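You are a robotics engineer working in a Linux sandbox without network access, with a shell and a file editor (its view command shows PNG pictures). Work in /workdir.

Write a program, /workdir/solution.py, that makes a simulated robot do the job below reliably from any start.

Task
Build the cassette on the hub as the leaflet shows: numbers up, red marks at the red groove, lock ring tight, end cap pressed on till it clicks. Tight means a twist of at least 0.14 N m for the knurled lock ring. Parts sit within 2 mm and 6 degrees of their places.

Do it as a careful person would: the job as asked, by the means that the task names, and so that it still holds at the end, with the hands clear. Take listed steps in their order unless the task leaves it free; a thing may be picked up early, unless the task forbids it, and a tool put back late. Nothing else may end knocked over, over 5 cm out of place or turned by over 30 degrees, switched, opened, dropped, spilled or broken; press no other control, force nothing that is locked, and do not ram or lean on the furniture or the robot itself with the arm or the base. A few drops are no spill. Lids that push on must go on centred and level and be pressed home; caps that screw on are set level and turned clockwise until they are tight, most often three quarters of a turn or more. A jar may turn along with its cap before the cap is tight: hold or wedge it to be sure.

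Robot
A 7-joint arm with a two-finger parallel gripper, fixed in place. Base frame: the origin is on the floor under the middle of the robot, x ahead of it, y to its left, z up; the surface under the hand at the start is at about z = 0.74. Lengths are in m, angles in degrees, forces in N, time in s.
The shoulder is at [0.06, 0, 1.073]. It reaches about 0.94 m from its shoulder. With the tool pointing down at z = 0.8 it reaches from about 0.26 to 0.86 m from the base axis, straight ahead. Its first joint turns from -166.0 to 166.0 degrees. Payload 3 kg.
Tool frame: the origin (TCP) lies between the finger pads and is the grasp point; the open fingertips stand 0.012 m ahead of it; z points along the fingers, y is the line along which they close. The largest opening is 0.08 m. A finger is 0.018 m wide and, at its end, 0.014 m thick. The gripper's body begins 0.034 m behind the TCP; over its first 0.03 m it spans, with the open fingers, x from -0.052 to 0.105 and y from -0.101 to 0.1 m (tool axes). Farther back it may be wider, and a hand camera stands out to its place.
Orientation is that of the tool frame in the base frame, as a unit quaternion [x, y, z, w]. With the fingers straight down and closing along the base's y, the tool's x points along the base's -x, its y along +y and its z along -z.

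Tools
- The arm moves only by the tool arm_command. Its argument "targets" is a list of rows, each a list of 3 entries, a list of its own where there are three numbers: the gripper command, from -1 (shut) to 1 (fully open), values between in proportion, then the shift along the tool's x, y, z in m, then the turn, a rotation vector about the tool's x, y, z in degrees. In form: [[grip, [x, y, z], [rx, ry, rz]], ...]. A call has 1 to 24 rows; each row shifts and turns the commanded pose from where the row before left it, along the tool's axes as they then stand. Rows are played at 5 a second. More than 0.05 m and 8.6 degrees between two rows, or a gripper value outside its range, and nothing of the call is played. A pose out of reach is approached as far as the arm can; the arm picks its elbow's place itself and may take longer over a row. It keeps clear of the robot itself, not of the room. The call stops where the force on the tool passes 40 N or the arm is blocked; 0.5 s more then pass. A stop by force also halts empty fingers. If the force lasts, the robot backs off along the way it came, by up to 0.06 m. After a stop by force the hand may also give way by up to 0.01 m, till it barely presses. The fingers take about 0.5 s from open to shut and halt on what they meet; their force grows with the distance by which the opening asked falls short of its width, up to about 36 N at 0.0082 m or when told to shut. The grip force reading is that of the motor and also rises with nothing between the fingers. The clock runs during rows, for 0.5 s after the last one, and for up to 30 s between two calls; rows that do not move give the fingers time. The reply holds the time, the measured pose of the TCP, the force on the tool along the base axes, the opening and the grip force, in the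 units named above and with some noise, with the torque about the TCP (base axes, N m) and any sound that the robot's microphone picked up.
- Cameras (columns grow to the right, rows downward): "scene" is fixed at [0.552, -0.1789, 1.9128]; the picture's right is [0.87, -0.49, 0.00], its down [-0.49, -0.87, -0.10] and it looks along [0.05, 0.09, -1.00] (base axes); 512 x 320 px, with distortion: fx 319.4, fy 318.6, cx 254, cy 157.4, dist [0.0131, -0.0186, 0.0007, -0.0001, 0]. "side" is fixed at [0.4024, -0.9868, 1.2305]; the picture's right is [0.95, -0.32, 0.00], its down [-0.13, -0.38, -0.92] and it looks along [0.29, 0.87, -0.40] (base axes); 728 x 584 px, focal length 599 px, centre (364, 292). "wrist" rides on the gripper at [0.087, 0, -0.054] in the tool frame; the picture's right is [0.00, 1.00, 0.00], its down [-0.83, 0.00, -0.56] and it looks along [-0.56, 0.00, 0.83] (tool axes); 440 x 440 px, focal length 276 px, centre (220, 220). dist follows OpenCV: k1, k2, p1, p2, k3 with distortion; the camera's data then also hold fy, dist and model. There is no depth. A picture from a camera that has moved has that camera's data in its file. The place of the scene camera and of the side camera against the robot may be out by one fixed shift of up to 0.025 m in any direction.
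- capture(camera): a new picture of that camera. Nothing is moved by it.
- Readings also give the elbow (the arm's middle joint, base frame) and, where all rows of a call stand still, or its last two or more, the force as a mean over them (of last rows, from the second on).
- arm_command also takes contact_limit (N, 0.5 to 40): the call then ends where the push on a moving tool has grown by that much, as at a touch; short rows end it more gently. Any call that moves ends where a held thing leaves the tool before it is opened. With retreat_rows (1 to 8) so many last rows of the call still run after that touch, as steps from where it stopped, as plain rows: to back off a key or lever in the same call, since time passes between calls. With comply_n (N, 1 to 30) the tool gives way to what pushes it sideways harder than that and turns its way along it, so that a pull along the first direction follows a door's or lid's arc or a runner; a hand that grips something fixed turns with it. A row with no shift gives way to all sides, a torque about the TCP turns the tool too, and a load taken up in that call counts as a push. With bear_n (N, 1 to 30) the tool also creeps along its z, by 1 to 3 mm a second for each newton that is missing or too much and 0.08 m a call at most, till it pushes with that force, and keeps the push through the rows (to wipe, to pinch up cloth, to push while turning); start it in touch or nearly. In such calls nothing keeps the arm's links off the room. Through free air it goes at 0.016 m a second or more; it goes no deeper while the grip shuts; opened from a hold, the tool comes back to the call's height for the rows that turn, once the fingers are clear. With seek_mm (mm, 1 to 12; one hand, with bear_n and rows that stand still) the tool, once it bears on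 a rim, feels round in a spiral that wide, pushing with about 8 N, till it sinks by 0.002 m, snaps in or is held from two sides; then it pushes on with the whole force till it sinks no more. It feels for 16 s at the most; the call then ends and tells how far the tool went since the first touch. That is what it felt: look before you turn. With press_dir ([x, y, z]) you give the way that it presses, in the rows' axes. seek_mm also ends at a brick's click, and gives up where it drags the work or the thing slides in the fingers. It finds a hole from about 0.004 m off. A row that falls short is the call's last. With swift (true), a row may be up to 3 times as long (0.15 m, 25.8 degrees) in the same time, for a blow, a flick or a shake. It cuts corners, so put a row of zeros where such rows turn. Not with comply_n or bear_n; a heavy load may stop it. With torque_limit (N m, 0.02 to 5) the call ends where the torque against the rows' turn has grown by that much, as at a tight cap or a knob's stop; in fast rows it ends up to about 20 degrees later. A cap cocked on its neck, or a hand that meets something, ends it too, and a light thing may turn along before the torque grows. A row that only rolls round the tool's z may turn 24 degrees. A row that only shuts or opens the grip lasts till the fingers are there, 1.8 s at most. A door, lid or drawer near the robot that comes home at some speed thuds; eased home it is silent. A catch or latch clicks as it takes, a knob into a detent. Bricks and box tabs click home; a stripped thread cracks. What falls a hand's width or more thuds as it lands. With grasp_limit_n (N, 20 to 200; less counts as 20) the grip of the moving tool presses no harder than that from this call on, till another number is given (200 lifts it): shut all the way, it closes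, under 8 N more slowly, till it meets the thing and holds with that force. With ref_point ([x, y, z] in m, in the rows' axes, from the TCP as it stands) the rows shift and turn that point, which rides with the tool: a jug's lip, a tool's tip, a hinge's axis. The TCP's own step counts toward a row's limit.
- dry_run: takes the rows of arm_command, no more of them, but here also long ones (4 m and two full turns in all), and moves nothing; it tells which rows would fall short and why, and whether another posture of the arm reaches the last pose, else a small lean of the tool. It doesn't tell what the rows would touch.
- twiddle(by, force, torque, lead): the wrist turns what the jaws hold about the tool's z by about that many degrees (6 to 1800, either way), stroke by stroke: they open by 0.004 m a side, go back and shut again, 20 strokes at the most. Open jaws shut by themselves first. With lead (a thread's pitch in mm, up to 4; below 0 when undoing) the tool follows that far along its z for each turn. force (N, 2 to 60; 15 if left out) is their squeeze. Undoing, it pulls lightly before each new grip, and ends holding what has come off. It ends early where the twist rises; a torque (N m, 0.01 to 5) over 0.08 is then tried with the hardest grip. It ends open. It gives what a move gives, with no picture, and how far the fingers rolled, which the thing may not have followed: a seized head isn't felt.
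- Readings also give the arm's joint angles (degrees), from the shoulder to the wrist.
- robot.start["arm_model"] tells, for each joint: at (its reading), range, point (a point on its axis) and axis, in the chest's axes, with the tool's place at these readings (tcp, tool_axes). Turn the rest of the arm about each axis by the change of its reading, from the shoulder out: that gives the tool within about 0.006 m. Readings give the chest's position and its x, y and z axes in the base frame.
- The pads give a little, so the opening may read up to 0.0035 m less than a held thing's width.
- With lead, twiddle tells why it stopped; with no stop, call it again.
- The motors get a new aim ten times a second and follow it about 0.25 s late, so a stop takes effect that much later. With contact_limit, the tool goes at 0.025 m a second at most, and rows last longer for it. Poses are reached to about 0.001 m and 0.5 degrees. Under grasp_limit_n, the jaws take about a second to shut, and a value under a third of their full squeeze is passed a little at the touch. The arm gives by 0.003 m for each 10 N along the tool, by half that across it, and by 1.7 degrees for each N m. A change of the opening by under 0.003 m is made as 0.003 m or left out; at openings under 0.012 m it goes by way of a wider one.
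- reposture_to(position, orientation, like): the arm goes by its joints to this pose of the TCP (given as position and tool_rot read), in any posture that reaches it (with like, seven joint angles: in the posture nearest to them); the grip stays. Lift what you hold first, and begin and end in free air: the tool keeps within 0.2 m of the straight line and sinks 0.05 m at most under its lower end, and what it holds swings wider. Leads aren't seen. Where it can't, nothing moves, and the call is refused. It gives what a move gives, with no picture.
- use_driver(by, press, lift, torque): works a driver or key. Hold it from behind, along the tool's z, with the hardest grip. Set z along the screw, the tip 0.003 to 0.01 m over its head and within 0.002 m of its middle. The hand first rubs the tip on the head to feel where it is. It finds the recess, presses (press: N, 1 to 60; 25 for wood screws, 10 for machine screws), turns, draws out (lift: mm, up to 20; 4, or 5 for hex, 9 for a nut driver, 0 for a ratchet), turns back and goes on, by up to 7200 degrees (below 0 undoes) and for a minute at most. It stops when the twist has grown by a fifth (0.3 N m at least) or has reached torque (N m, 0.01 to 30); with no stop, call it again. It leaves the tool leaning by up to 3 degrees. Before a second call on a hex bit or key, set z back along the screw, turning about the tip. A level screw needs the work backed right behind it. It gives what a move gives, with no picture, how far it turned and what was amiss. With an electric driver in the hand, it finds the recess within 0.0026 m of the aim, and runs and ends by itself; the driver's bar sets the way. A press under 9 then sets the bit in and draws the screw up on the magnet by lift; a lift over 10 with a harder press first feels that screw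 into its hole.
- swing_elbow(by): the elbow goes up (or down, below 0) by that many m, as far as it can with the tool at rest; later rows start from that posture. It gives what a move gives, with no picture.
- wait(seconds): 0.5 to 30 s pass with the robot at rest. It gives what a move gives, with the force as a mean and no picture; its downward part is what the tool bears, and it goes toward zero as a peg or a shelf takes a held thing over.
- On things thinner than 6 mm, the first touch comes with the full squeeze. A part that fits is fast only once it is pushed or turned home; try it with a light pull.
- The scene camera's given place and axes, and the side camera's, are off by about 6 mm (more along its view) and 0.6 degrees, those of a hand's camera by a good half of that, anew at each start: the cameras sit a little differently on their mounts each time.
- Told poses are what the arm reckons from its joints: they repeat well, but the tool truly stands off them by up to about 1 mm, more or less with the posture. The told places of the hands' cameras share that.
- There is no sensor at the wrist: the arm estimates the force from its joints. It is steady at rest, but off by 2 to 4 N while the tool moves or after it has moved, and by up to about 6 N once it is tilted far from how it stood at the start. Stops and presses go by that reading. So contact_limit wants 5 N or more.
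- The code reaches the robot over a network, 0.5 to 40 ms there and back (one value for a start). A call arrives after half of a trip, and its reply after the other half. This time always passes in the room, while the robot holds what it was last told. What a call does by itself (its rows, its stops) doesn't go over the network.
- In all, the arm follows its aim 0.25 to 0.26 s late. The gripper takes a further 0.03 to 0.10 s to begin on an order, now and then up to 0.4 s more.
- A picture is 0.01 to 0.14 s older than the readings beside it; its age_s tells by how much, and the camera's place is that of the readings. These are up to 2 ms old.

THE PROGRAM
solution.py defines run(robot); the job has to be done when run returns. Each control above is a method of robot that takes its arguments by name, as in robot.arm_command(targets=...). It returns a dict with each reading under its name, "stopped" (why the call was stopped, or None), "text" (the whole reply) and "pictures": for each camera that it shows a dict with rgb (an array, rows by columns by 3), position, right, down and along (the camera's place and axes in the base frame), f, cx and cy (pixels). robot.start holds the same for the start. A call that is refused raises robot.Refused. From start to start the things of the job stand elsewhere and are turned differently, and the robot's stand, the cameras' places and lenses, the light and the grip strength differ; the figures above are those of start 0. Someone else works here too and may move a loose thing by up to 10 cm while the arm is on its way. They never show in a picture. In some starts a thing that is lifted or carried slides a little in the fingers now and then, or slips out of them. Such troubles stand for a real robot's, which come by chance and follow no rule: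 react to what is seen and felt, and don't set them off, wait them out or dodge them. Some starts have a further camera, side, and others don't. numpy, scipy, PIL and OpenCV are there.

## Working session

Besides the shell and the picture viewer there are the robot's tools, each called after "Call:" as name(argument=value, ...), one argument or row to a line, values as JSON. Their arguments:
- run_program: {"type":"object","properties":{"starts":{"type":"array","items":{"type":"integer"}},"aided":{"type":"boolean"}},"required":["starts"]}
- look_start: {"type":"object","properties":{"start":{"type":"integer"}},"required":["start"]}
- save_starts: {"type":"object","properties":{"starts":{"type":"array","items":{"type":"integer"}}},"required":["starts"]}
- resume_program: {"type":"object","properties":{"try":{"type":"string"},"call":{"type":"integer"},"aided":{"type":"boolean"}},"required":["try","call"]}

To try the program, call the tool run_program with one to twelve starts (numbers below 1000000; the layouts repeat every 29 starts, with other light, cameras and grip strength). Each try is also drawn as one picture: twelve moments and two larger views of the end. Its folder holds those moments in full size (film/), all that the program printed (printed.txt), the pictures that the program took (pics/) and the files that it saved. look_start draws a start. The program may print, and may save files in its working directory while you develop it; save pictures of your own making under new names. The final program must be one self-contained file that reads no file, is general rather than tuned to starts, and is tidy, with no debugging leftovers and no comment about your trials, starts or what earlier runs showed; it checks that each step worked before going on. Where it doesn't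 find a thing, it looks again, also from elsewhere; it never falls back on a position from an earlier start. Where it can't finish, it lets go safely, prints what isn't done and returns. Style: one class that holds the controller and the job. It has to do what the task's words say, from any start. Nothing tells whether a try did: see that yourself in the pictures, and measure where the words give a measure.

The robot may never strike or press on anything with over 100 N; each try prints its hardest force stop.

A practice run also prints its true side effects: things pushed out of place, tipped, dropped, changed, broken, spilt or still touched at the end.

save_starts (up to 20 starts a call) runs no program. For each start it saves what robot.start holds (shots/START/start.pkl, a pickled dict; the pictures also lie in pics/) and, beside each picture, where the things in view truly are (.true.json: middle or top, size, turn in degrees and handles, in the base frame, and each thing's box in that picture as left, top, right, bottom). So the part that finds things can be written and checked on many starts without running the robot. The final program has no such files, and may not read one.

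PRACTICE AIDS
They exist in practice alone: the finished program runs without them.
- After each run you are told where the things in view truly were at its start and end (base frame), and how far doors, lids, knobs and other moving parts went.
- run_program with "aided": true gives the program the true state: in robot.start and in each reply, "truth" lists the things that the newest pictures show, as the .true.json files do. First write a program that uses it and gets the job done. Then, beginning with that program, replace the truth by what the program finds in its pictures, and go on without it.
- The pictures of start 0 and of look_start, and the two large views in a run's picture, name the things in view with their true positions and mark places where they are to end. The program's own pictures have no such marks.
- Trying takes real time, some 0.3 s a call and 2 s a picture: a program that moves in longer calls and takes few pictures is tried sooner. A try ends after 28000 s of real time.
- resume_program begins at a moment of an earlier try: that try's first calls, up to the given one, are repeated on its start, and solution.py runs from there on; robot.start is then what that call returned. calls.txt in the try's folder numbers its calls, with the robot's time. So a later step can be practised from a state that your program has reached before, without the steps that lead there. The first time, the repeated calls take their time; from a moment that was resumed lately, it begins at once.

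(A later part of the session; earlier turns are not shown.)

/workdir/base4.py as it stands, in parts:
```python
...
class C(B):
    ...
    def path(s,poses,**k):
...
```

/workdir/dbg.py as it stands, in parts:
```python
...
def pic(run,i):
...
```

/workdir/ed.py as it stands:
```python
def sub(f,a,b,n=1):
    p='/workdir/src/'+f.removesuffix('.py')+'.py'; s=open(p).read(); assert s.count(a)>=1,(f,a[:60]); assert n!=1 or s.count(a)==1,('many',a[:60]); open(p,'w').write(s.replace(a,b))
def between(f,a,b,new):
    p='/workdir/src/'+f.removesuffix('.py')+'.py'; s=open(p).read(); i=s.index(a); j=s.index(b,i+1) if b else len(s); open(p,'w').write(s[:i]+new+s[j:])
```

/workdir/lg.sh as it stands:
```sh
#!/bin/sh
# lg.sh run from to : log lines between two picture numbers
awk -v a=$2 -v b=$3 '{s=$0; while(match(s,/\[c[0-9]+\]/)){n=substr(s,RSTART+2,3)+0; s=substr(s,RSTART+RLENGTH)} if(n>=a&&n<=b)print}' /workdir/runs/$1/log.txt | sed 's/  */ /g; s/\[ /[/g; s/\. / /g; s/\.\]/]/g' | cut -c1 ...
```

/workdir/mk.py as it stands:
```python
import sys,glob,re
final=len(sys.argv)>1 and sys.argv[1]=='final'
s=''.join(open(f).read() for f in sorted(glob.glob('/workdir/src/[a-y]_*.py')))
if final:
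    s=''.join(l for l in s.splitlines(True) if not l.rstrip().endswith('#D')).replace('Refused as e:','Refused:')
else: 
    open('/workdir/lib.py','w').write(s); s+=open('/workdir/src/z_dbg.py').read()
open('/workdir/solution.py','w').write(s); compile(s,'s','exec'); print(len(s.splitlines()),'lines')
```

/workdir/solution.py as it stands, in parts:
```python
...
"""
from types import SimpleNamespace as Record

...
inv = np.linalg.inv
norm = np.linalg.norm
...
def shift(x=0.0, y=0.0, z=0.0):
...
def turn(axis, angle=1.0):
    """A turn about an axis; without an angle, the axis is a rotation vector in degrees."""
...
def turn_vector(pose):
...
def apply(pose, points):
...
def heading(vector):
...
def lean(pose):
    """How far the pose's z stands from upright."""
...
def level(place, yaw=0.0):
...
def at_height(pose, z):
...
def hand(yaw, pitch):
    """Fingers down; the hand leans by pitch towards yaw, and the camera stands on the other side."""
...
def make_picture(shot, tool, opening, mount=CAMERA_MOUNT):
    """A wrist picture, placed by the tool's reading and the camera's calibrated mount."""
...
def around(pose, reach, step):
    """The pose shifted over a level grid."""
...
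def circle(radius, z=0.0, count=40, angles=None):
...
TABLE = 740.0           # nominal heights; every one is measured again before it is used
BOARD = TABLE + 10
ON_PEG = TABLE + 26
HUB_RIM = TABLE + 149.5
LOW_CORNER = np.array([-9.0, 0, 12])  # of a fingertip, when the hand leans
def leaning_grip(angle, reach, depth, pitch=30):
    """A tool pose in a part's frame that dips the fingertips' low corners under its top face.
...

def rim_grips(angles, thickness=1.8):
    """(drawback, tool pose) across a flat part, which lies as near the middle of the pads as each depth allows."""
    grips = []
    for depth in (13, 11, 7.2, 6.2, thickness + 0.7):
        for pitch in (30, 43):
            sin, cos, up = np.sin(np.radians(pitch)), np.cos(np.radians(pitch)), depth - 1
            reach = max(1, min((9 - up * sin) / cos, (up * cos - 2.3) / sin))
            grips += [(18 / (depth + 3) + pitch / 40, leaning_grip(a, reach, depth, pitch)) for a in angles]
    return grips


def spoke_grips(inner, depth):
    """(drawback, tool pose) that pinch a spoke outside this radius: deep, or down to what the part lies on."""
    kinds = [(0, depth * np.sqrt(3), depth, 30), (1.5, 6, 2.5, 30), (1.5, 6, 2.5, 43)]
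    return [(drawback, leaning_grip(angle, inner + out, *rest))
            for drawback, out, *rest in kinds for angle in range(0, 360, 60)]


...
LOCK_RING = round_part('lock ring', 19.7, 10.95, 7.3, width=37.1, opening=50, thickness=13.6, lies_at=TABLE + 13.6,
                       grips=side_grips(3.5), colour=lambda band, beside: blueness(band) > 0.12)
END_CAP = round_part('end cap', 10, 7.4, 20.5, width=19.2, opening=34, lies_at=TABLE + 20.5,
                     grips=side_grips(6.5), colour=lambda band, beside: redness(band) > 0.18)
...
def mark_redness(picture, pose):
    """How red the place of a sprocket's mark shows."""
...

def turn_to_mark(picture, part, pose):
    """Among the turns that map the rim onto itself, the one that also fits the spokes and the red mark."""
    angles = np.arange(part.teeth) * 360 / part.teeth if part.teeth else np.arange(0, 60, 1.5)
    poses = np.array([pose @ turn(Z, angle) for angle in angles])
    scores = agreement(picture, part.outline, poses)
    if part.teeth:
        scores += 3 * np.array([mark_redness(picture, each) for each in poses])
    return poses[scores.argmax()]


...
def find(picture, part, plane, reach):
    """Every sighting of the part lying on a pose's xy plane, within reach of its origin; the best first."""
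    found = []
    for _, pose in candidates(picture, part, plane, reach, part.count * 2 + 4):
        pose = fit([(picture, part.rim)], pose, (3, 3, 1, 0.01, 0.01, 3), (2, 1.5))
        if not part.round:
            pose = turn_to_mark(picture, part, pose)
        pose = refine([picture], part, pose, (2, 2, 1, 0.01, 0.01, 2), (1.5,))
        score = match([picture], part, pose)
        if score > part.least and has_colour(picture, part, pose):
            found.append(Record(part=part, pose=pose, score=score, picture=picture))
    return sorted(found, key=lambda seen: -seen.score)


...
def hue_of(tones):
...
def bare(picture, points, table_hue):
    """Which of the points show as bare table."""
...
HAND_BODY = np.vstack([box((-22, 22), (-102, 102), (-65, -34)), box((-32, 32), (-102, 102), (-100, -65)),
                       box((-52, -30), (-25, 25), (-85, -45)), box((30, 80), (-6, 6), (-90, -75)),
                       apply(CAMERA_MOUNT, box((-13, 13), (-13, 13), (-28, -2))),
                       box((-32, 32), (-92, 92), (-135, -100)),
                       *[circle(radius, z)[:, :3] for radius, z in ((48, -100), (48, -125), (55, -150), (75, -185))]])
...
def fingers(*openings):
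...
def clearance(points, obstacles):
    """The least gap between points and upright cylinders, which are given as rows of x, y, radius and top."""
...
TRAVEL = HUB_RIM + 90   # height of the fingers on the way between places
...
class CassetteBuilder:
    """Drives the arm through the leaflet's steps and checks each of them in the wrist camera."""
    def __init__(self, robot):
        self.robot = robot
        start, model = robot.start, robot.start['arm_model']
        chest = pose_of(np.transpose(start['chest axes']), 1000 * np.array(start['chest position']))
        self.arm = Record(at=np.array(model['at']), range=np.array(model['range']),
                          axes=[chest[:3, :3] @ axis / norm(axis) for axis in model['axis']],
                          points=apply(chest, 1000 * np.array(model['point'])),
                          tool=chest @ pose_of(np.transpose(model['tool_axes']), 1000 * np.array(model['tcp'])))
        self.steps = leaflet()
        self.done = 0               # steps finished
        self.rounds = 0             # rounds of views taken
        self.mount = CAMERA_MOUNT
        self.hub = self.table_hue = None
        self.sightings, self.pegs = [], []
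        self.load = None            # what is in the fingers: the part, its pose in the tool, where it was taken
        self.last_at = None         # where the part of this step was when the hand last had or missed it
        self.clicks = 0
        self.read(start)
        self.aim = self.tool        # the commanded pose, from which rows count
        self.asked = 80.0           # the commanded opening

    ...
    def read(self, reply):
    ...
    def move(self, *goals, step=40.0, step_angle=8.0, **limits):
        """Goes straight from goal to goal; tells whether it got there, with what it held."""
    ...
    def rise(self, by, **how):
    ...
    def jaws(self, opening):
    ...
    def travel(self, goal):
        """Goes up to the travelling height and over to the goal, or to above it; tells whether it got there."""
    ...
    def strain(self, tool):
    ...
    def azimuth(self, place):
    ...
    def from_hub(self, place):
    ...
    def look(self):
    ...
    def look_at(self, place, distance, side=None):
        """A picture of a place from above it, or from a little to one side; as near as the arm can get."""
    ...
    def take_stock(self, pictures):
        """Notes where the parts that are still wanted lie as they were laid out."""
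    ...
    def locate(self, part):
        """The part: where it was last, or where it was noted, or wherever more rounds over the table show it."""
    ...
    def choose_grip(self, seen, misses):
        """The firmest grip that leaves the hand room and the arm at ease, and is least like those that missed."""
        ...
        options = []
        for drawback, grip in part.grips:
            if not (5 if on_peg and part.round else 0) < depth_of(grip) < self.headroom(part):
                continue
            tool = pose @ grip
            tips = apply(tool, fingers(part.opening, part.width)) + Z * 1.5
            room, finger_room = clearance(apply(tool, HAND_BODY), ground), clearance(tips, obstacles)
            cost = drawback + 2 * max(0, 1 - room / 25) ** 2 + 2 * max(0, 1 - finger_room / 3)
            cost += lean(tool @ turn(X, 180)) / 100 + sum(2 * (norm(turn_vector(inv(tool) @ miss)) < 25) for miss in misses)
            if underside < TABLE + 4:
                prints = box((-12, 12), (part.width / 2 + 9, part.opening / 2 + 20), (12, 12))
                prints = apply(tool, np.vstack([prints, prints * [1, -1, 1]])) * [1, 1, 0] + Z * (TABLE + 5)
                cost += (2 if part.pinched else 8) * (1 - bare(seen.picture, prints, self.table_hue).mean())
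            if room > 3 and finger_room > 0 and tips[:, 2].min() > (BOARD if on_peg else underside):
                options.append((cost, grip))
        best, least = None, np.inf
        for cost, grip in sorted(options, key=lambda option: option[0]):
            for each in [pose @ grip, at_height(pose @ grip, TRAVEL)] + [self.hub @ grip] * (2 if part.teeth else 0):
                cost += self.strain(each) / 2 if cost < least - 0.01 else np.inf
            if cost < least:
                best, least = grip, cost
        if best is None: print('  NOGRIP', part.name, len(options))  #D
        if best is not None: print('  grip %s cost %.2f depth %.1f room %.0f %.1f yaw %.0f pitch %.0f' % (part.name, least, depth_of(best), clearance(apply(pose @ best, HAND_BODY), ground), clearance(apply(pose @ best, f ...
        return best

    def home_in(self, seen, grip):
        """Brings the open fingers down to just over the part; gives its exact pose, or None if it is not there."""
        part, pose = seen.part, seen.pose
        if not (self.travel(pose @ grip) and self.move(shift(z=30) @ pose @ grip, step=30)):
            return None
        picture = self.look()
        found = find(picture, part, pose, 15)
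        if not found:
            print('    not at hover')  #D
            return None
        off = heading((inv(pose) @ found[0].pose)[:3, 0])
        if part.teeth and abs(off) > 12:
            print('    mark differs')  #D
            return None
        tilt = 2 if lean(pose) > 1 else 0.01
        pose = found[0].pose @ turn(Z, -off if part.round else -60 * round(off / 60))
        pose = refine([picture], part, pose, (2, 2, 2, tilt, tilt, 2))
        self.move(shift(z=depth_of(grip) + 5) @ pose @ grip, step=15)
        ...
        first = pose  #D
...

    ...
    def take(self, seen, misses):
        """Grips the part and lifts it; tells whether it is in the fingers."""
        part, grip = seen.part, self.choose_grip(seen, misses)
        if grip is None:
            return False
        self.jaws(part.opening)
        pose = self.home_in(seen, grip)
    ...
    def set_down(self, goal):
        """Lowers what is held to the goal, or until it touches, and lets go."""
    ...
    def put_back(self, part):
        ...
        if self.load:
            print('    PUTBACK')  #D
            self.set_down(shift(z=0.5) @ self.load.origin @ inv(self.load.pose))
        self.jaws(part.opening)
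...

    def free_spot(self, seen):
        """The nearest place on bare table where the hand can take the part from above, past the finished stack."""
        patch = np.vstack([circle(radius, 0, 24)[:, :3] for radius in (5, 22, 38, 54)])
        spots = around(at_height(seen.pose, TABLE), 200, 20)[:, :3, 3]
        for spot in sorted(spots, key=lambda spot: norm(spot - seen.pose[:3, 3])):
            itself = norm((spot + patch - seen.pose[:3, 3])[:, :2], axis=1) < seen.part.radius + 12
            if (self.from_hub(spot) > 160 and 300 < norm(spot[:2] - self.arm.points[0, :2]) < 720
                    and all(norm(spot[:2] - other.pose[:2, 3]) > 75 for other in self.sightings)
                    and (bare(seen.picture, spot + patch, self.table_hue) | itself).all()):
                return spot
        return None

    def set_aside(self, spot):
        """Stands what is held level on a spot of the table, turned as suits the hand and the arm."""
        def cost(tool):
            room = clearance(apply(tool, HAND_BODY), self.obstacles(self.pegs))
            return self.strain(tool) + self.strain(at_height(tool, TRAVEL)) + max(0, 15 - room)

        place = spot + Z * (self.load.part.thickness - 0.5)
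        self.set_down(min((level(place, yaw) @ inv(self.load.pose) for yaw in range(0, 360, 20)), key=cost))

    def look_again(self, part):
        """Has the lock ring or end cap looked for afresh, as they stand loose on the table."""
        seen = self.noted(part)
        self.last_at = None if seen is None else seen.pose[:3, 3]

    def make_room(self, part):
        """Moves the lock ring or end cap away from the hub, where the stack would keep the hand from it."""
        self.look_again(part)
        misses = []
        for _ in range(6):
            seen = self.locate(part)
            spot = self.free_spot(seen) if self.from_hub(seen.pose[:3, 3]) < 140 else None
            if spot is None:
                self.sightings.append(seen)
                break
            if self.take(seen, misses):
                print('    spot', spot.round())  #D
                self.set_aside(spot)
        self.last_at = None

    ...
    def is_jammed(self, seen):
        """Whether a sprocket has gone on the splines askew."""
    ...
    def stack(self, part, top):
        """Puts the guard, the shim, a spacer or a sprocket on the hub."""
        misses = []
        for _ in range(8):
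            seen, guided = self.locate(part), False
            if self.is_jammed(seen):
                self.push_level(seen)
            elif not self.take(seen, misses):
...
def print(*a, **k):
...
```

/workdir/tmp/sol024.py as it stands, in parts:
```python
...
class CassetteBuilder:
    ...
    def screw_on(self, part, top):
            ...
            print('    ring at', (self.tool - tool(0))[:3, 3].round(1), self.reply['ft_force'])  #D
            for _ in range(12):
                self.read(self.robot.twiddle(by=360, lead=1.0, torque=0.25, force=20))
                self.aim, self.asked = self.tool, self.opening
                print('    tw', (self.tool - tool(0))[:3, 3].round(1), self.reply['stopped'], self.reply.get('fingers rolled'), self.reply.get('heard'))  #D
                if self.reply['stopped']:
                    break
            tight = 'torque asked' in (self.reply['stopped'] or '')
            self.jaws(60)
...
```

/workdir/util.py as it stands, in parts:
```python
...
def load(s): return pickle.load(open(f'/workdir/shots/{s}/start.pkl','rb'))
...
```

```bash
cd /workdir && ./lg.sh 039_start0 8 200 130 | grep -v "hunches\|hover\|held\| down\|grip " | head -130
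```

```text
 [c005] [c006] [c007] [c008]hub [599.56 -100.51 889.51] groove 180.0 red 0.63 [0.79, 0.55, 0.79, 0.72]
 stock [('spo', 693, 265, 0.93), ('23T', 540, 101, 0.8), ('14T', 501, 210, 0.77), ('32T', 678, -313, 0.74), ('29T', 686, 102, 0.74
* spacer 25.7
 op 41.6 35.6
 STOP stopped in row 9: the force on the tool passed its limit at 40 N (the readi [387.2 -330.3 755.5] [0.1, -0.1, 0.2]
 [c013] [c014] INSPECT [387 -331 741] -> [387.9 -330.5 743.1] lean 0 sc 0.62 True
 mark 0.01 [('black spacer', [0.389, -0.331, 0.741], 0)]
 op 14.9 0.0 [-1.4, -1.5, 5.7]
 [c016] lifted op 14.9 [0.6 -2 -0.9] [-0.1 -1 0 ] sc 0.27
 turned True op 14.9
 [c017] at [390 -330 840] op 14.9 [-65 35 -1 118 55 87 -157]
 [c020] [c021] INSPECT [388 -331 742] -> [389.2 -331.1 742.2] lean 1 sc 0.65 True
 mark 0.06 [('black spacer', [0.39, -0.331, 0.741], 0)]
 op 13.3 0.1 [-5.3, 0.4, 5.2]
 [c023] lifted op 14.9 [0.1 -0.4 0.6] [0.2 -0 -0 ] sc 0.10
 turned True op 14.9
 [c024] at [390 -330 840] op 14.9 [-66 35 -0 118 55 87 -157]
 [c027] [c028] INSPECT [390 -336 742] -> [390.4 -336.2 742.5] lean 1 sc 0.65 True
 mark 0.02 [('black spacer', [0.391, -0.337, 0.741], 0)]
 STOP stopped in row 1: the force on the tool passed its limit at 40 N (the readi [392.5 -335.6 757.5] [-0.7, -1.3, 4.7]
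 op 14.9 0.0 [-0.7, -1.3, 4.7]
 [c030] lifted op 14.9 [-0.4 -0.7 1.3] [0.6 -1.2 -0 ] sc 0.13
 turned True op 14.9
 [c031] STOP stopped in row 7: the force on the tool changed by as much as was asked; th [389.6 -330.3 842 ] [-0.6, 2.9, 3.9]
 at [390 -330 842] op 14.9 [-68 42 -1 113 58 99 -159]
 [c034] [c035] INSPECT [387 -337 752] -> [389.2 -338.4 743.2] lean 0 sc 0.62 True
 mark -0.02 [('black spacer', [0.391, -0.339, 0.741], 0)]
 op 14.9 0.0 [-1.9, -1.8, 5.6]
 [c037] lifted op 14.9 [0.1 -1.8 0 ] [1 -1.8 -0 ] sc 0.26
 [c038]* 12T sprocket 243.0
 op 50.6 32.5
 STOP stopped in row 2: the force on the tool passed its limit at 46 N (the readi [392.1 -189.2 769.1] [-0.4, 0.9, -0.7]
 [c043] [c044] INSPECT [390 -187 748] -> [392.7 -188.2 743.3] lean 1 sc 0.92 True
 mark 0.10 []
 op 7.2 0.0 [-1.1, -1.8, 4.5]
 [c046] lifted op 7.2 [0.2 -0.6 0.2] [0.7 -1 1.3] sc 0.84
 turned True op 7.4
 [c047] at [390 -180 840] op 7.4 [-52 26 -1 135 53 84 -164]
 HEARD thud
 [c052] [c053] INSPECT [308 -70 749] -> [309.9 -67.2 744.4] lean 0 sc 0.92 True
 mark 0.04 []
 no posture
 no way
* 20T sprocket 371.7
 op 5.8 36.2
 LOST 20T sprocket [390 130 748]
 [c058] [c059] INSPECT [380 137 752] -> [381.1 138.2 748.5] lean 9 sc 0.94 True
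 mark 0.12 [('twenty tooth sprocket', [0.381, 0.139, 0.747], 9)]
 op 13.1 0.1 [-2.6, -2.2, 7.5]
 [c061] lifted op 14.9 [-0 0.1 -0.8] [4.4 3.6 1.5] sc 0.02
 turned True op 14.9
 [c062] STOP stopped in row 7: the force on the tool changed by as much as was asked; th [390.7 130.1 847.8] [0.4, 2.4, 2.9]
 at [391 130 848] op 14.9 [-5 24 2 137 50 83 -164]
 [c065] [c066] INSPECT [384 142 751] -> [385.5 143.6 748.5] lean 9 sc 0.94 True
 mark 0.14 [('twenty tooth sprocket', [0.385, 0.144, 0.748], 9)]
 op 7.9 0.1 [-1.9, -1.7, 1.8]
 [c068] lifted op 14.9 [0.3 1.1 2 ] [-6.6 2.7 0 ] sc 0.03
 turned True op 14.9
 [c069] STOP stopped in row 7: the force on the tool changed by as much as was asked; th [390.3 129.9 847.3] [-1.0, 2.2, 5.0]
 at [390 130 847] op 14.9 [-5 24 2 137 49 83 -164]
 [c072] [c073] INSPECT [395 150 760] -> [396.3 151.2 756.9] lean 21 sc 0.91 True
 mark 0.16 [('twenty tooth sprocket', [0.396, 0.152, 0.756], 21)]
 op 7.7 0.0 [-2.1, -0.2, 1.2]
 [c075] lifted op 7.7 [0.7 -0.7 -0.4] [0.3 0.2 -0.3] sc 0.88
 HEARD thud, thud
 HEARD thud
 turned True op 14.9
 [c076] STOP stopped in row 2: the force on the tool changed by as much as was asked; th [389.9 131 869.1] [-1.6, 6.0, 7.9]
 at [390 131 869] op 14.9 [-6 28 0 133 50 96 -165]
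 not found
* 32T sprocket 601.5
 op 6.5 35.8
 STOP stopped in row 3: the force on the tool changed by as much as was asked; th [383.5 315.7 761.1] [-1.7, -2.4, 2.3]
 [c085] [c086] INSPECT [407 283 759] -> [407.9 285.2 756.5] lean 14 sc 0.91 True
 mark 0.15 [('thirty-two tooth sprocket', [0.408, 0.286, 0.757], 14)]
 op 7.7 0.0 [-1.4, -2.8, 3.9]
 STOP stopped in row 3: the force on the tool passed its limit at 40 N (the readi [403 286.2 771 ] [-2.6, -2.5, 1.5]
 [c088] lifted op 14.9 [-1.5 0.4 -2.1] [-1.9 -2.1 -0 ] sc 0.12
 turned True op 14.9
 [c089] at [390 280 840] op 14.9 [16 31 2 125 54 84 -159]
 [c092] [c093] INSPECT [412 289 759] -> [412.7 290.7 757.3] lean 13 sc 0.92 True
 mark 0.15 [('thirty-two tooth sprocket', [0.412, 0.291, 0.757], 14)]
 op 14.9 0.1 [-3.0, -2.1, 4.7]
 [c095] lifted op 14.9 [-0.2 0.6 -1.8] [-7.3 -1.8 -1.2] sc 0.10
 turned True op 14.9
 [c096] at [390 280 840] op 14.9 [17 31 2 125 54 85 -159]
 [c099] [c100] INSPECT [415 294 759] -> [417.2 296.3 757.4] lean 14 sc 0.91 True
 mark 0.11 [('thirty-two tooth sprocket', [0.416, 0.296, 0.757], 14)]
 op 11.5 0.1 [-3.3, -4.1, 6.8]
 [c102] lifted op 14.9 [0.8 -1.6 -1.9] [1.6 0.6 0.6] sc 0.02
 turned True op 14.9
 [c103] STOP stopped in row 5: the force on the tool changed by as much as was asked; th [390.5 279.9 854.2] [-0.4, 3.1, 4.6]
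 at [390 280 854] op 14.9 [13 36 2 121 56 96 -160]
 [c106] [c107] INSPECT [417 304 759] -> [417.7 305.7 757 ] lean 13 sc 0.92 True
 mark 0.11 [('thirty-two tooth sprocket', [0.418, 0.306, 0.757], 14)]
 op 7.7 0.1 [-1.6, -0.6, 3.3]
 [c109] lifted op 7.7 [-0.4 0.6 0.1] [1.1 -0.1 -0.2] sc 0.89
 [c110]* 18T sprocket 922.9
 op 74.0 35.9
 STOP stopped in row 2: the force on the tool changed by as much as was asked; th [388.8 -482.1 755.6] [-1.3, 0.6, 2.6]
 [c115] [c116] INSPECT [387 -478 746] -> [389.5 -479.1 741.5] lean 1 sc 0.93 True
 mark 0.11 [('eighteen tooth sprocket', [0.39, -0.479, 0.741], 0)]
 op 12.2 0.1 [-2.7, -1.5, 7.3]
 [c118] lifted op 14.9 [-1 -0.4 -1.7] [1.6 -1.6 -2.1] sc 0.09
 turned True op 14.9
 [c119] at [390 -480 840] op 14.9 [-73 48 0 94 57 92 -146]
 [c122] [c123] INSPECT [392 -482 746] -> [394.2 -483.5 742.4] lean 1 sc 0.92 True
 mark 0.10 [('eighteen tooth sprocket', [0.395, -0.483, 0.741], 0)]
 op 15.1 0.7 [-1.3, 0.7, 9.0]
 [c125] lifted op 14.9 [-0 -1.5 -3.5] [1.9 -0.5 1 ] sc 0.11
 turned True op 14.9
 [c126] at [390 -480 840] op 14.9 [-74 48 1 93 57 92 -146]
 [c129] [c130] INSPECT [398 -487 746] -> [399.7 -488.1 741.5] lean 0 sc 0.92 True
 mark 0.14 [('eighteen tooth sprocket', [0.4, -0.488, 0.741], 0)]
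 op 14.9 0.5 [-1.6, -0.4, 6.3]
 [c132] lifted op 14.9 [-0.5 0.3 0.8] [0.2 -4.8 0.8] sc 0.03
 turned True op 14.9
 [c133] STOP stopped in row 7: the force on the tool changed by as much as was asked; th [390 -480 842.3] [-2.5, 3.1, 3.6]
 at [390 -480 842] op 14.9 [-76 55 1 87 62 103 -147]
 [c136] [c137] INSPECT [403 -492 746] -> [405.4 -493.4 741.4] lean 1 sc 0.92 True
 mark 0.12 [('eighteen tooth sprocket', [0.406, -0.493, 0.741], 0)]
 op 12.4 0.1 [-3.0, -0.7, 6.1]
 [c139] lifted op 14.9 [-0.1 -1.2 -0.5] [0.4 -1.8 -2 ] sc 0.09
 STOP stopped in row 6: the force on the tool changed by as much as was asked; th [407.2 -491.8 756.7] [-2.1, -2.3, 2.8]
 [c140]* spoke guard 1163.7
 op 11.0 36.3
 STOP stopped in row 3: the force on the tool changed by as much as was asked; th [396.5 -37.4 762 ] [-0.8, 0.1, -0.7]
 [c145] [c146] INSPECT [405 -12 752] -> [407 -11.7 752.3] lean 9 sc 0.98 True
 mark 0.01 [('spoke guard', [0.407, -0.011, 0.751], 8)]
 op 13.3 0.0 [-1.5, -0.7, 0.5]
```

View /workdir/runs/039_start0/film.png

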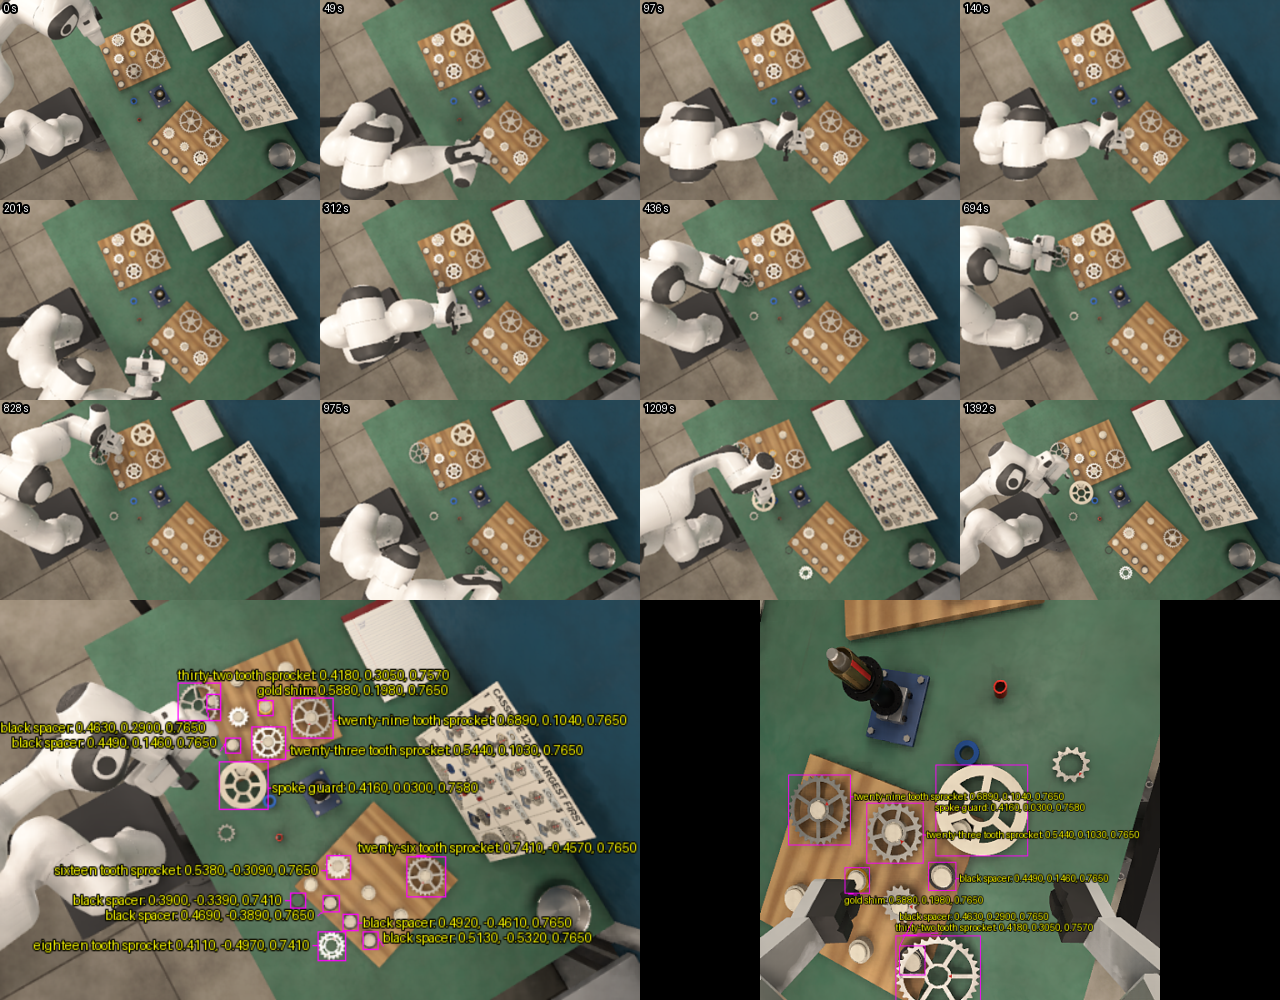

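```bash
cd /workdir && head -5 runs/038_start104/calls.txt | cut -c1-200; grep -c capture runs/038_start104/calls.txt; ls runs/038_start104/c*.pkl | wc -l; grep -n "def \|seen.picture\|picture=" src/g_job.py | grep -n "picture" 
```

```text
1 2.2 s reposture_to
2 2.2 s capture
3 4.6 s reposture_to
4 4.6 s capture
5 6.5 s reposture_to
182
182
18:164:    def take_stock(self, pictures):
23:224:        return Record(part=part, pose=pose, score=score, picture=pictures[0])
24:226:    def is_noted(self, picture, pose):
25:231:    def pick_out(self, part, picture, place):
31:311:                cost += (2 if part.pinched else 8) * (1 - bare(seen.picture, prints, self.table_hue).mean())
37:402:    def in_hand(self, picture):
39:428:                    and (bare(seen.picture, spot + patch, self.table_hue) | itself).all()):
```

```bash
cd /workdir && cat > t.py <<'EOF'
from ed import *
# grips
between('d_parts', "def rim_grips(", "def spoke_grips(", '''def rim_grips(angles, thickness=1.8):
    """(drawback, tool pose) across a flat part, which lies as near the middle of the pads as each depth allows."""
    grips = []
    for pitch, drawback in ((30, 0), (43, 0.3), (5, 1.2), (57, 1.5), (70, 2)):
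        sin, cos = np.sin(np.radians(pitch)), np.cos(np.radians(pitch))
        for depth in (13, 11, 7.2, 6.2, thickness + 0.7) if drawback < 1 else (6.2, thickness + 0.7):
            up = depth - 1
            reach = max(1, min((9 - up * sin) / cos, (up * cos - min(2.3, 0.6 * up)) / sin))
            grips += [(drawback + 18 / (depth + 3), leaning_grip(angle, reach, depth, pitch)) for angle in angles]
    return grips


''')
sub('e_find', "found.append(Record(part=part, pose=pose, score=score, picture=picture))", "found.append(Record(part=part, pose=pose, score=score, picture=picture, upturned=False))")
sub('e_find', '''def turn_to_mark(''', '''def shows_mark(picture, part, pose):
    return max(mark_redness(picture, pose @ turn(Z, 360 * tooth / part.teeth)) for tooth in range(part.teeth)) > 0.22


def turn_to_mark(''')
sub('g_job', '''        return Record(part=part, pose=pose, score=score, picture=pictures[0])''',
'''        upturned = part.teeth and not any(shows_mark(picture, part, pose) for picture in pictures)
        if part.teeth: print('    mark', [round(float(max(mark_redness(p, pose @ turn(Z, 360 * t / part.teeth)) for t in range(part.teeth))), 2) for p in pictures], 'UPTURNED' * upturned)  #D
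        return Record(part=part, pose=pose, score=score, picture=pictures[0], upturned=upturned)''')
sub('g_job', '''        if part.teeth and abs(off) > 12:
            print('    mark differs')  #D
            return None
        tilt = 2 if lean(pose) > 1 else 0.01
        pose = found[0].pose @ turn(Z, -off if part.round else -60 * round(off / 60))''',
'''        if part.teeth and not seen.upturned and (abs(off) > 12 or not shows_mark(picture, part, found[0].pose)):
            print('    mark differs')  #D
            return None
        tilt = 2 if lean(pose) > 1 else 0.01
        pose = found[0].pose @ turn(Z, -off if part.round or seen.upturned else -60 * round(off / 60))''')
sub('g_job', '''            cost += lean(tool @ turn(X, 180)) / 100 + sum(2 * (norm(turn_vector(inv(tool) @ miss)) < 25) for miss in misses)
''', '''            cost += abs(lean(grip @ turn(X, 180)) - 50) / 15 if seen.upturned else lean(tool @ turn(X, 180)) / 100
            cost += sum(2 * (norm(turn_vector(inv(tool) @ miss)) < 25) for miss in misses)
''')
sub('g_job', '''            for each in [pose @ grip, at_height(pose @ grip, TRAVEL)] + [self.hub @ grip] * (2 if part.teeth else 0):
''', '''            on_hub = [self.hub @ grip] * (2 if part.teeth and not seen.upturned else 0)
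            for each in [pose @ grip, at_height(pose @ grip, TRAVEL)] + on_hub:
''')
sub('g_job', '''        part, grip = seen.part, self.choose_grip(seen, misses)
        if grip is None:
            return False
''', '''        part, grip = seen.part, self.choose_grip(seen, misses) if len(misses) < 3 else None
        if grip is None:
            misses.clear()
            self.drag(seen)
            return False
''')
between('g_job', "    def free_spot(", "    def look_again(", '''    def free_spot(self, seen):
        """A place on bare table with room all round it, where the hand can work past the finished stack."""
        front = self.arm.points[0] * [1, 1, 0] + apply(turn(Z, self.azimuth(self.hub[:3, 3])), (400, 0, TABLE))
        spots = around(level(front), 300, 10)[:, :3, 3]
        away = norm((spots - seen.pose[:3, 3])[:, :2], axis=1)
        free = bare(self.look_at(front, 450), spots, self.table_hue) | (away < seen.part.radius + 5)
        room = 10 * cv2.distanceTransform(np.pad(free.reshape(61, 61), 1).astype(np.uint8), cv2.DIST_L2, 5)[1:-1, 1:-1]
        merit = np.minimum(room.ravel(), seen.part.radius + (90 if seen.upturned else 50)) - away / 30
        usable = [self.from_hub(spot) > 160 and 310 < norm(spot[:2] - self.arm.points[0, :2]) < 700 for spot in spots]
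        best = np.argmax(np.where(usable, merit, -np.inf))
        print('    spot', spots[best].round(), 'room', room.ravel()[best].round())  #D
        return spots[best]

    def lowest(self, tool):
        """The tool pose at the least height at which the hand and what it holds are clear of the table."""
        held = apply(self.load.pose, circle(self.load.part.radius, -self.load.part.thickness)[:, :3])
        gaps = [apply(tool, points)[:, 2].min() - TABLE - gap
                for points, gap in ((HAND_BODY, 6), (fingers(self.opening), 0), (held, 0))]
        return shift(z=-min(gaps)) @ tool

    def awkwardness(self, *tools):
        rooms = [clearance(apply(tool, HAND_BODY), self.obstacles(self.pegs)) for tool in tools]
        return sum(self.strain(tool) + max(0, 20 - room) / 5 for tool, room in zip(tools, rooms))

    def set_aside(self, spot):
        """Stands what is held level on a spot of the table, turned as suits the hand and the arm."""
        goals = [self.lowest(level(spot, yaw) @ inv(self.load.pose)) for yaw in range(0, 360, 20)]
        self.set_down(min(goals, key=lambda goal: self.awkwardness(goal, at_height(goal, TRAVEL))))

    def turn_over(self, seen, misses):
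        """Swings an upturned sprocket well past upright, low over a free spot, and lets it down on its other face."""
        spot = self.free_spot(seen)
        if not self.take(seen, misses):
            return
        ways = [[shift(*spot + Z * 135) @ hand(yaw, pitch) for pitch in (40, -5, -50)]
                + [self.lowest(shift(*spot) @ hand(yaw, -90))] for yaw in range(0, 360, 15)]
        way = min(ways, key=lambda way: self.awkwardness(*way))
        print('    FLIP', way[-1][:3, 3].round(), 'yaw %.0f cost %.1f' % (heading(-way[0][:3, 0]), self.awkwardness(*way)))  #D
        if self.travel(way[0]) and self.move(*way, step=20):
            self.jaws(min(seen.part.opening + 10, 80))
            self.move(shift(z=50) @ self.aim @ shift(z=-40), step=15)
            self.move(at_height(way[1], TRAVEL))
        elif self.load:
            self.set_aside(spot)

    def way_out(self, seen):
        """A short level shift that takes a part away from the hub and past other things, into the open."""
        middle, disc = seen.pose[:3, 3], circle(seen.part.radius + 4, 0, 24)[:, :3]
        obstacles = self.obstacles([peg for peg in self.pegs if norm(peg - middle[:2]) > 20])
        obstacles = obstacles[(obstacles[:, 3] > middle[2] - 8) & (obstacles[:, 3] < HUB_RIM - 60)]

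        def crowding(way):
            points = np.vstack([middle + way * share + disc for share in (0.3, 0.6, 1)])
            hits = (norm(points[:, None, :2] - obstacles[:, :2], axis=2) < obstacles[:, 2]).any(1)
            steps = ~bare(seen.picture, points * [1, 1, 0] + Z * TABLE, self.table_hue)
            reach = norm((middle + way - self.arm.points[0])[:2])
            return (3 * hits.mean() + steps.mean() * (1 if middle[2] < BOARD else 0.2)
                    - min(self.from_hub(middle + way), 170) / 100 + max(0, abs(reach - 530) - 170) / 100)

        return min((apply(turn(Z, angle), (70, 0, 0)) for angle in range(0, 360, 10)), key=crowding)

    def drag(self, seen):
        """Sets one fingertip in the bore of a part that cannot be gripped, or else on its rim, and draws it out."""
        part, pose, way = seen.part, seen.pose, self.way_out(seen)
        own = [peg for peg in self.pegs if norm(peg - pose[:2, 3]) > 20]
        ground = np.vstack([self.obstacles(own), [(*peg, 50, BOARD) for peg in self.pegs] + [(0, 0, np.inf, TABLE)]])
        rim = apply(pose, circle(part.radius - (6 if part.teeth else 2))[:, :3])
        points = [(0, pose[:3, 3] + way / 10 - Z * part.thickness), (1, max(rim, key=self.from_hub))]
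        options = []
        for (drawback, point), (opening, side), yaw, pitch in product(
                points, ((0, 0), (70, 1), (70, -1)), range(0, 360, 15), (15, 30, 43)):
            tip = LOW_CORNER + Y * side * (opening / 2 + 9)
            tool = shift(*point) @ hand(yaw, pitch) @ turn(X, 6 * side) @ shift(*-tip)
            room = min(clearance(apply(each, HAND_BODY), ground) for each in (tool, shift(*way) @ tool))
            tips = [apply(shift(*way * share + Z * 5) @ tool, fingers(opening)) for share in (0, 0.3, 0.6)]
            if room > 3 and clearance(np.vstack(tips), self.obstacles(own)) > 0:
                options.append((drawback + abs(side) / 2 + 2 * max(0, 1 - room / 20) ** 2, opening, tool))
        options = sorted(options, key=lambda option: option[0])[:40]
        costs = [cost + self.strain(tool) + self.strain(at_height(tool, TRAVEL)) for cost, _, tool in options]
        print('    DRAG', pose[:3, 3].round(), way.round(), len(options), 'cost %.1f' % min(costs, default=np.inf))  #D
        if min(costs, default=np.inf) == np.inf:
            return
        _, opening, tool = options[np.argmin(costs)]
        print('      tool', tool[:3, 3].round(), 'yaw %.0f pitch %.0f' % (heading(-tool[:3, 0]), lean(tool @ turn(X, 180))), opening)  #D
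        self.jaws(opening)
        if self.travel(tool) and self.move(shift(z=14) @ tool, step=20, contact_limit=15):
            self.move(shift(z=-6) @ tool, step=1.5, contact_limit=6)
            self.look()  #D
            pressing = shift(z=-1) @ self.aim
            self.move(pressing, shift(*way) @ pressing, step=4, contact_limit=16)
            print('      dragged', (self.tool - pressing)[:3, 3].round(1), (pressing - tool)[2, 3].round(1), self.reply['ft_force'])  #D
            self.look()  #D
        self.rise(20, step=10)

''')
sub('g_job', '''            spot = self.free_spot(seen) if self.from_hub(seen.pose[:3, 3]) < 140 else None
            if spot is None:
                self.sightings.append(seen)
                break
            if self.take(seen, misses):
                print('    spot', spot.round())  #D
''', '''            if self.from_hub(seen.pose[:3, 3]) > 140:
                self.sightings.append(seen)
                break
            spot = self.free_spot(seen)
            if self.take(seen, misses):
''')
sub('g_job', '''        for _ in range(8):
            seen, guided = self.locate(part), False
            if self.is_jammed(seen):
''', '''        for _ in range(12):
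            seen, guided = self.locate(part), False
            if seen.upturned:
                self.turn_over(seen, misses)
                continue
            if self.is_jammed(seen):
''')
sub('g_job', '''            print('    PUTBACK')  #D
            self.set_down(shift(z=0.5) @ self.load.origin @ inv(self.load.pose))''', '''            print('    PUTBACK')  #D
            self.set_down(shift(z=0.5) @ self.load.origin @ inv(self.load.pose))''')
sub('a_geo', "from types import", "from itertools import product\nfrom types import")
EOF
python3 t.py && python3 mk.py && cat > res.py <<'EOF'
# res.py RUN_startN:picture ... : debug solution that resumes from the state at those pictures (only that step, plus N more)
import sys,glob,re,os,pickle,subprocess
more=int(os.environ.get('MORE',0))
subprocess.run(['python3','mk.py'])
from dbg import *
import json
S={}
for a in sys.argv[1:]:
    run,i=a.split(':'); i=int(i); start=int(run.split('start')[1])
    f=glob.glob(f'runs/{run}/c{i:03d}_*.pkl')[0]; d=pickle.load(open(f,'rb')); done=int(f.split('/')[-1].split('_')[1])
    calls=[l.split() for l in open(f'runs/{run}/calls.txt')]; call=[int(c[0]) for c in calls if c[3]=='capture'][i]
    cache=f'tmp/state_{run}_{i}.pkl'
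    if not os.path.exists(cache):
        class R: start=load(start%29)
        b=CassetteBuilder(R); b.hub=d['hub']; b.mount=d['mount']
        ps=[pic(run,k) for k in range(3)]; ps=[make_picture(p.d['shot'],p.tool,p.opening,b.mount) for p in ps]
        b.table_hue=np.median([hue_of(p.tones[:300]) for p in ps],(0,1,2)); b.take_stock(ps)
        log=open(f'runs/{run}/log.txt').read(); log=log[:log.index('[c%03d]'%i)]
        hov=[np.array(list(map(float,m.split()))) for m in re.findall(r'hover \[(.*?)\]',log)]
        keep=[s for s in b.sightings if s.part.lies_at<ON_PEG or all(norm(h[:2]-s.pose[:2,3])>15 for h in hov)]
        pre=log.split('\n* ')[0]
        for s in keep:
            if s.part.lies_at<ON_PEG:
                z=[np.array(list(map(float,m.split()))) for m in re.findall(r'INSPECT.*?-> \[(.*?)\]',pre)]
                z=[q for q in z if abs(q[2]-s.part.lies_at)<3.4]
                if z: s.pose=level(z[-1])
        m=re.findall(r'(?:LOST [^\[]*|INSPECT.*?-> )\[(.*?)\]',log); last=np.array(list(map(float,m[-1].split())))
        pickle.dump(dict(hub=b.hub.tolist(),mount=b.mount.tolist(),hue=b.table_hue.tolist(),pegs=[p.tolist() for p in b.pegs],done=done,last=last.tolist(),
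            sight=[(s.part.name,s.pose.tolist()) for s in keep],model=json.loads(json.dumps(R.start['arm_model'],default=lambda x:x.tolist())),tool=d['tool'][:3,3].tolist()),open(cache,'wb'))
    S[a]=pickle.load(open(cache,'rb')); print(run,'call',call-1,'done',done)
open('solution.py','a').write('''
STATES = %r
def run(robot):
    S = min(STATES.values(), key=lambda s: norm(np.array(s['tool']) - 1000 * np.array(robot.start['position'])))
    robot.start['arm_model'] = S['model']
    b = CassetteBuilder(robot)
    P = {p.name: p for p, _ in b.steps}
    b.hub, b.mount, b.table_hue, b.pegs, b.done, b.last_at, b.rounds = np.array(S['hub']), np.array(S['mount']), np.array(S['hue']), [np.array(p) for p in S['pegs']], S['done'], np.array(S['last']), 1
    b.sightings = [Record(part=P[n], pose=np.array(p), score=1, picture=None, upturned=False) for n, p in S['sight']]
    b.asked = b.opening
    try:
        for part, top in b.steps[b.done:b.done + 1 + %d]:
            print('*', part.name, b.reply['clock'])
            (b.screw_on if part is LOCK_RING else b.press_on if part is END_CAP else b.stack)(part, top)
            b.done, b.last_at = b.done + 1, None
        print('The cassette step is done')
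    except RuntimeError as e: print('Stopped', e)
    b.move(at_height(b.aim, max(b.aim[2, 3], TRAVEL + 40)))
''' % (S,more))
EOF
python3 ev.py 036,035 | grep Stopped | cut -c1-330
```

```text
1428 lines
035_start15 spacer: INJ[681 42 972] | NOTON op 34.7 | c46 I [683.5 45.7 762.9] l23 0.86 | NOGRIP spacer 0 | c49 I [683.6 45.6 762.6] l22 0.87 | NOGRIP spacer 0 | c52 I [683.5 45.5 762.3] l22 0.87 | == Stopped: the spacer did not go on Not done: s
035_start24 spacer: INJ[532 222 970] | NOTON op 34.2 | c202 I [580.7 -333.8 733.6] l26 0.27 | c211 I [421.7 -52 756.1] l20 0.39! | == Stopped: the spacer was not found Not done: s
035_start25 23T: INJ[630 -54 970] | NOTON op 0.0 | c136 I [631.5 -43.3 770.3] l21 0.54 | NOGRIP 23T 0 | c139 I [631.2 -43.5 771.1] l22 0.56 | NOGRIP 23T 0 | c142 I [631.1 -43.2 772.1] l23 0.57 | == Stopped: the 23T sprocket did not go on Not d
035_start26 12T: INJ[608 -174 971] | NOTON op 43.4 | c261 I [603.7 -147.2 890.9] l16 0.26 | c264 I [585.9 -231 746.5] l8 0.91 | NOGRIP 12T 0 | c267 I [585.8 -231 745.9] l8 0.92 | NOGRIP 12T 0 | == Stopped: the 12T sprocket did not go on Not d
035_start27 end: INJ[616 -87 984] | c214 I [648.1 -99.2 908.1] l16 0.55! | == Stopped: the end cap was not found Not done: 
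035_start28 29T: INJ[650 -50 904] | c47 NOTON op 0.0 | c51 I [641.6 -49.8 895.3] l22 0.27 | == Stopped: the 29T sprocket was not found Not d
036_start100 23T: LOST[558 -12 968] | NOTON op 0.0 | c93 I [550.6 -22.9 767 ] l16 0.91 | g | BLOCKED [0.1 -0.2 0.7] | BLOCKED [0.3 -0.1 0.5] | BLOCKED [0 -0.1 1 ] | c111 I [650 -150.7 890.5] l2 0.64 | g | c123 I [651.5 -150.7 890.4] l5 0.67 | g | BLOCKED [-0.8 -0.4 0.8 | c150 not at hover | c153 not at hover | == Stopped: the 23
036_start102 spacer: STOP stopped in row 2: the force on the tool passed its limi | take failed op 33.8 | c131 I [669.9 -47.5 768.9] l3 0.87 | g | STOP stopped in row 1: the force on the tool passed its limi | take failed op 36.9 | c136 I [663.6 -50.2 765.4] l30 0.81 | NOGRIP spacer 0 | c139 I [663.3 -50.3 767.9] l32 0.81 | NOGR
036_start104 20T: LOST[602 -50 901] | c101 NOTON op 0.8 | c106 I [594.6 -55.1 877.6] l20 0.20 | == Stopped: the 20T sprocket was not found Not d
036_start107 18T: LOST[608 -27 967] | NOTON op 66.7 | c124 I [593.6 -39.4 769.7] l27 0.56 | NOGRIP 18T 0 | c128 I [593.9 -39.4 769.6] l27 0.58 | NOGRIP 18T 0 | c132 I [593.9 -39.5 769.7] l27 0.57 | c136 I [593.7 -39.3 770 ] l27 0.58 | c144 I [593.8 -39.3 770 ] l27 0.58 | == Stopped: the 18T sprocket did not go on Not d
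036_start108 spacer: LOST[650 -50 938] | NOTON op 34.2 | c127 I [649.3 -50 883.9] l17 0.58! | STOP stopped in row 5: the arm was blocked; the commanded po | c130 I [881.9 5.3 742.3] l2 0.64 | g | take failed op 34.0 | STOP stopped in row 5: the force on the tool passed its limi | LOST[843 32 991] | NOTON op 32.8 | no posture | c
036_start111 spacer: LOST[599 -50 970] | NOTON op 33.3 | c111 I [598.6 -49.8 875 ] l3 0.52! | c114 I [625 -42.8 768.8] l42 0.15! | c117 I [540.8 18.7 749.6] l21 0.61 | NOGRIP spacer 0 | c120 I [541.4 18.2 748.6] l21 0.63 | NOGRIP spacer 0 | c126 I [541.1 18.4 749 ] l21 0.61 | == Stopped: the spacer did not go on Not done: s
```

```bash
cd /workdir && python3 - <<'EOF'
from ed import *
sub('g_job','''        part, grip = seen.part, self.choose_grip(seen, misses) if len(misses) < 3 else None
        if grip is None:
''','''        part, grip = seen.part, self.choose_grip(seen, misses)
        if grip is None or len(misses) > 2 and seen.pose[2, 3] < part.lies_at - 4:
''')
EOF
cat > cases.txt <<'EOF'
038_start104:157 038_start102:156 036_start107:122 036_start111:115 035_start25:134 035_start26:262 035_start15:44 036_start100:91
EOF
for a in $(cat cases.txt); do ls runs/${a%:*}/c$(printf %03d ${a#*:})_*; done; python3 res.py $(cat cases.txt) 2>&1 | grep -v stock
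```

```text
runs/038_start104/c157_17_search.pkl
runs/038_start102/c156_15_search.pkl
runs/036_start107/c122_12_search.pkl
runs/036_start111/c115_11_search.pkl
runs/035_start25/c134_08_search.pkl
runs/035_start26/c262_17_search.pkl
runs/035_start15/c044_03_search.pkl
runs/036_start100/c091_08_search.pkl
1428 lines
038_start104 call 558 done 17
038_start102 call 550 done 15
036_start107 call 444 done 12
036_start111 call 403 done 11
035_start25 call 517 done 8
035_start26 call 934 done 17
035_start15 call 170 done 3
036_start100 call 315 done 8
```

Call:
resume_program(
  try="038_start104",
  call=558,
)

```text
start 104: the program ran to its end; ended at 1145 s after 234 calls; force stops 0; side effects: none; picture: runs/040_start104/film.png
truly, at the start (base frame, m): spoke guard middle [0.784, 0.309, 0.765], turned -96.0 degrees; gold shim middle [0.675, 0.24, 0.765], turned -96.0 degrees; thirty-two tooth sprocket middle [0.742, -0.264, 0.765], turned -129.0 degrees; black spacer middle [0.525, 0.116, 0.765], turned -96.0 degrees; twenty-nine tooth sprocket middle [0.775, 0.144, 0.765], turned -46.0 degrees; black spacer middle [0.534, 0.191, 0.765], turned -96.0 degrees; twenty-six tooth sprocket middle [0.747, -0.419, 0.765], turned -74.0 degrees; black spacer middle [0.521, -0.185, 0.765], turned -94.0 degrees; twenty-three tooth sprocket middle [0.629, 0.145, 0.765], turned -121.0 degrees; black spacer middle [0.517, -0.26, 0.765], turned -94.0 degrees; twenty tooth sprocket middle [0.616, -0.436, 0.765], turned -34.0 degrees; black spacer middle [0.512, -0.335, 0.765], turned -94.0 degrees; eighteen tooth sprocket middle [0.643, 0.355, 0.765], turned -66.0 degrees; black spacer middle [0.507, -0.41, 0.765], turned -94.0 degrees; sixteen tooth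 sprocket middle [0.609, -0.209, 0.765], turned -149.0 degrees; black spacer middle [0.55, 0.335, 0.765], turned -96.0 degrees
truly, at the end (base frame, m): spoke guard middle [0.6, -0.05, 0.85], turned 120.0 degrees; gold shim middle [0.6, -0.051, 0.853], turned -158.0 degrees; thirty-two tooth sprocket middle [0.6, -0.05, 0.855], turned -90.0 degrees; black spacer middle [0.599, -0.049, 0.878], turned 123.0 degrees; twenty-nine tooth sprocket middle [0.6, -0.05, 0.859], turned -90.0 degrees; black spacer middle [0.599, -0.05, 0.874], turned 146.0 degrees; twenty-six tooth sprocket middle [0.6, -0.05, 0.863], turned -90.0 degrees; black spacer middle [0.6, -0.049, 0.865], turned 66.0 degrees; twenty-three tooth sprocket middle [0.6, -0.05, 0.868], turned -90.0 degrees; black spacer middle [0.6, -0.05, 0.857], turned 66.0 degrees; twenty tooth sprocket middle [0.6, -0.05, 0.872], turned -90.0 degrees; black spacer middle [0.6, -0.049, 0.861], turned 67.0 degrees; eighteen tooth sprocket middle [0.6, -0.05, 0.876], turned -90.0 degrees; black spacer middle [0.6, -0.049, 0.87], turned 26.0 degrees; sixteen tooth sprocket middle [0.599, -0.05, 0.88], turned -90.0 degrees; black spacer middle [0.599, -0.05, 0.882], turned -158.0 degrees
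The cassette step is done
```

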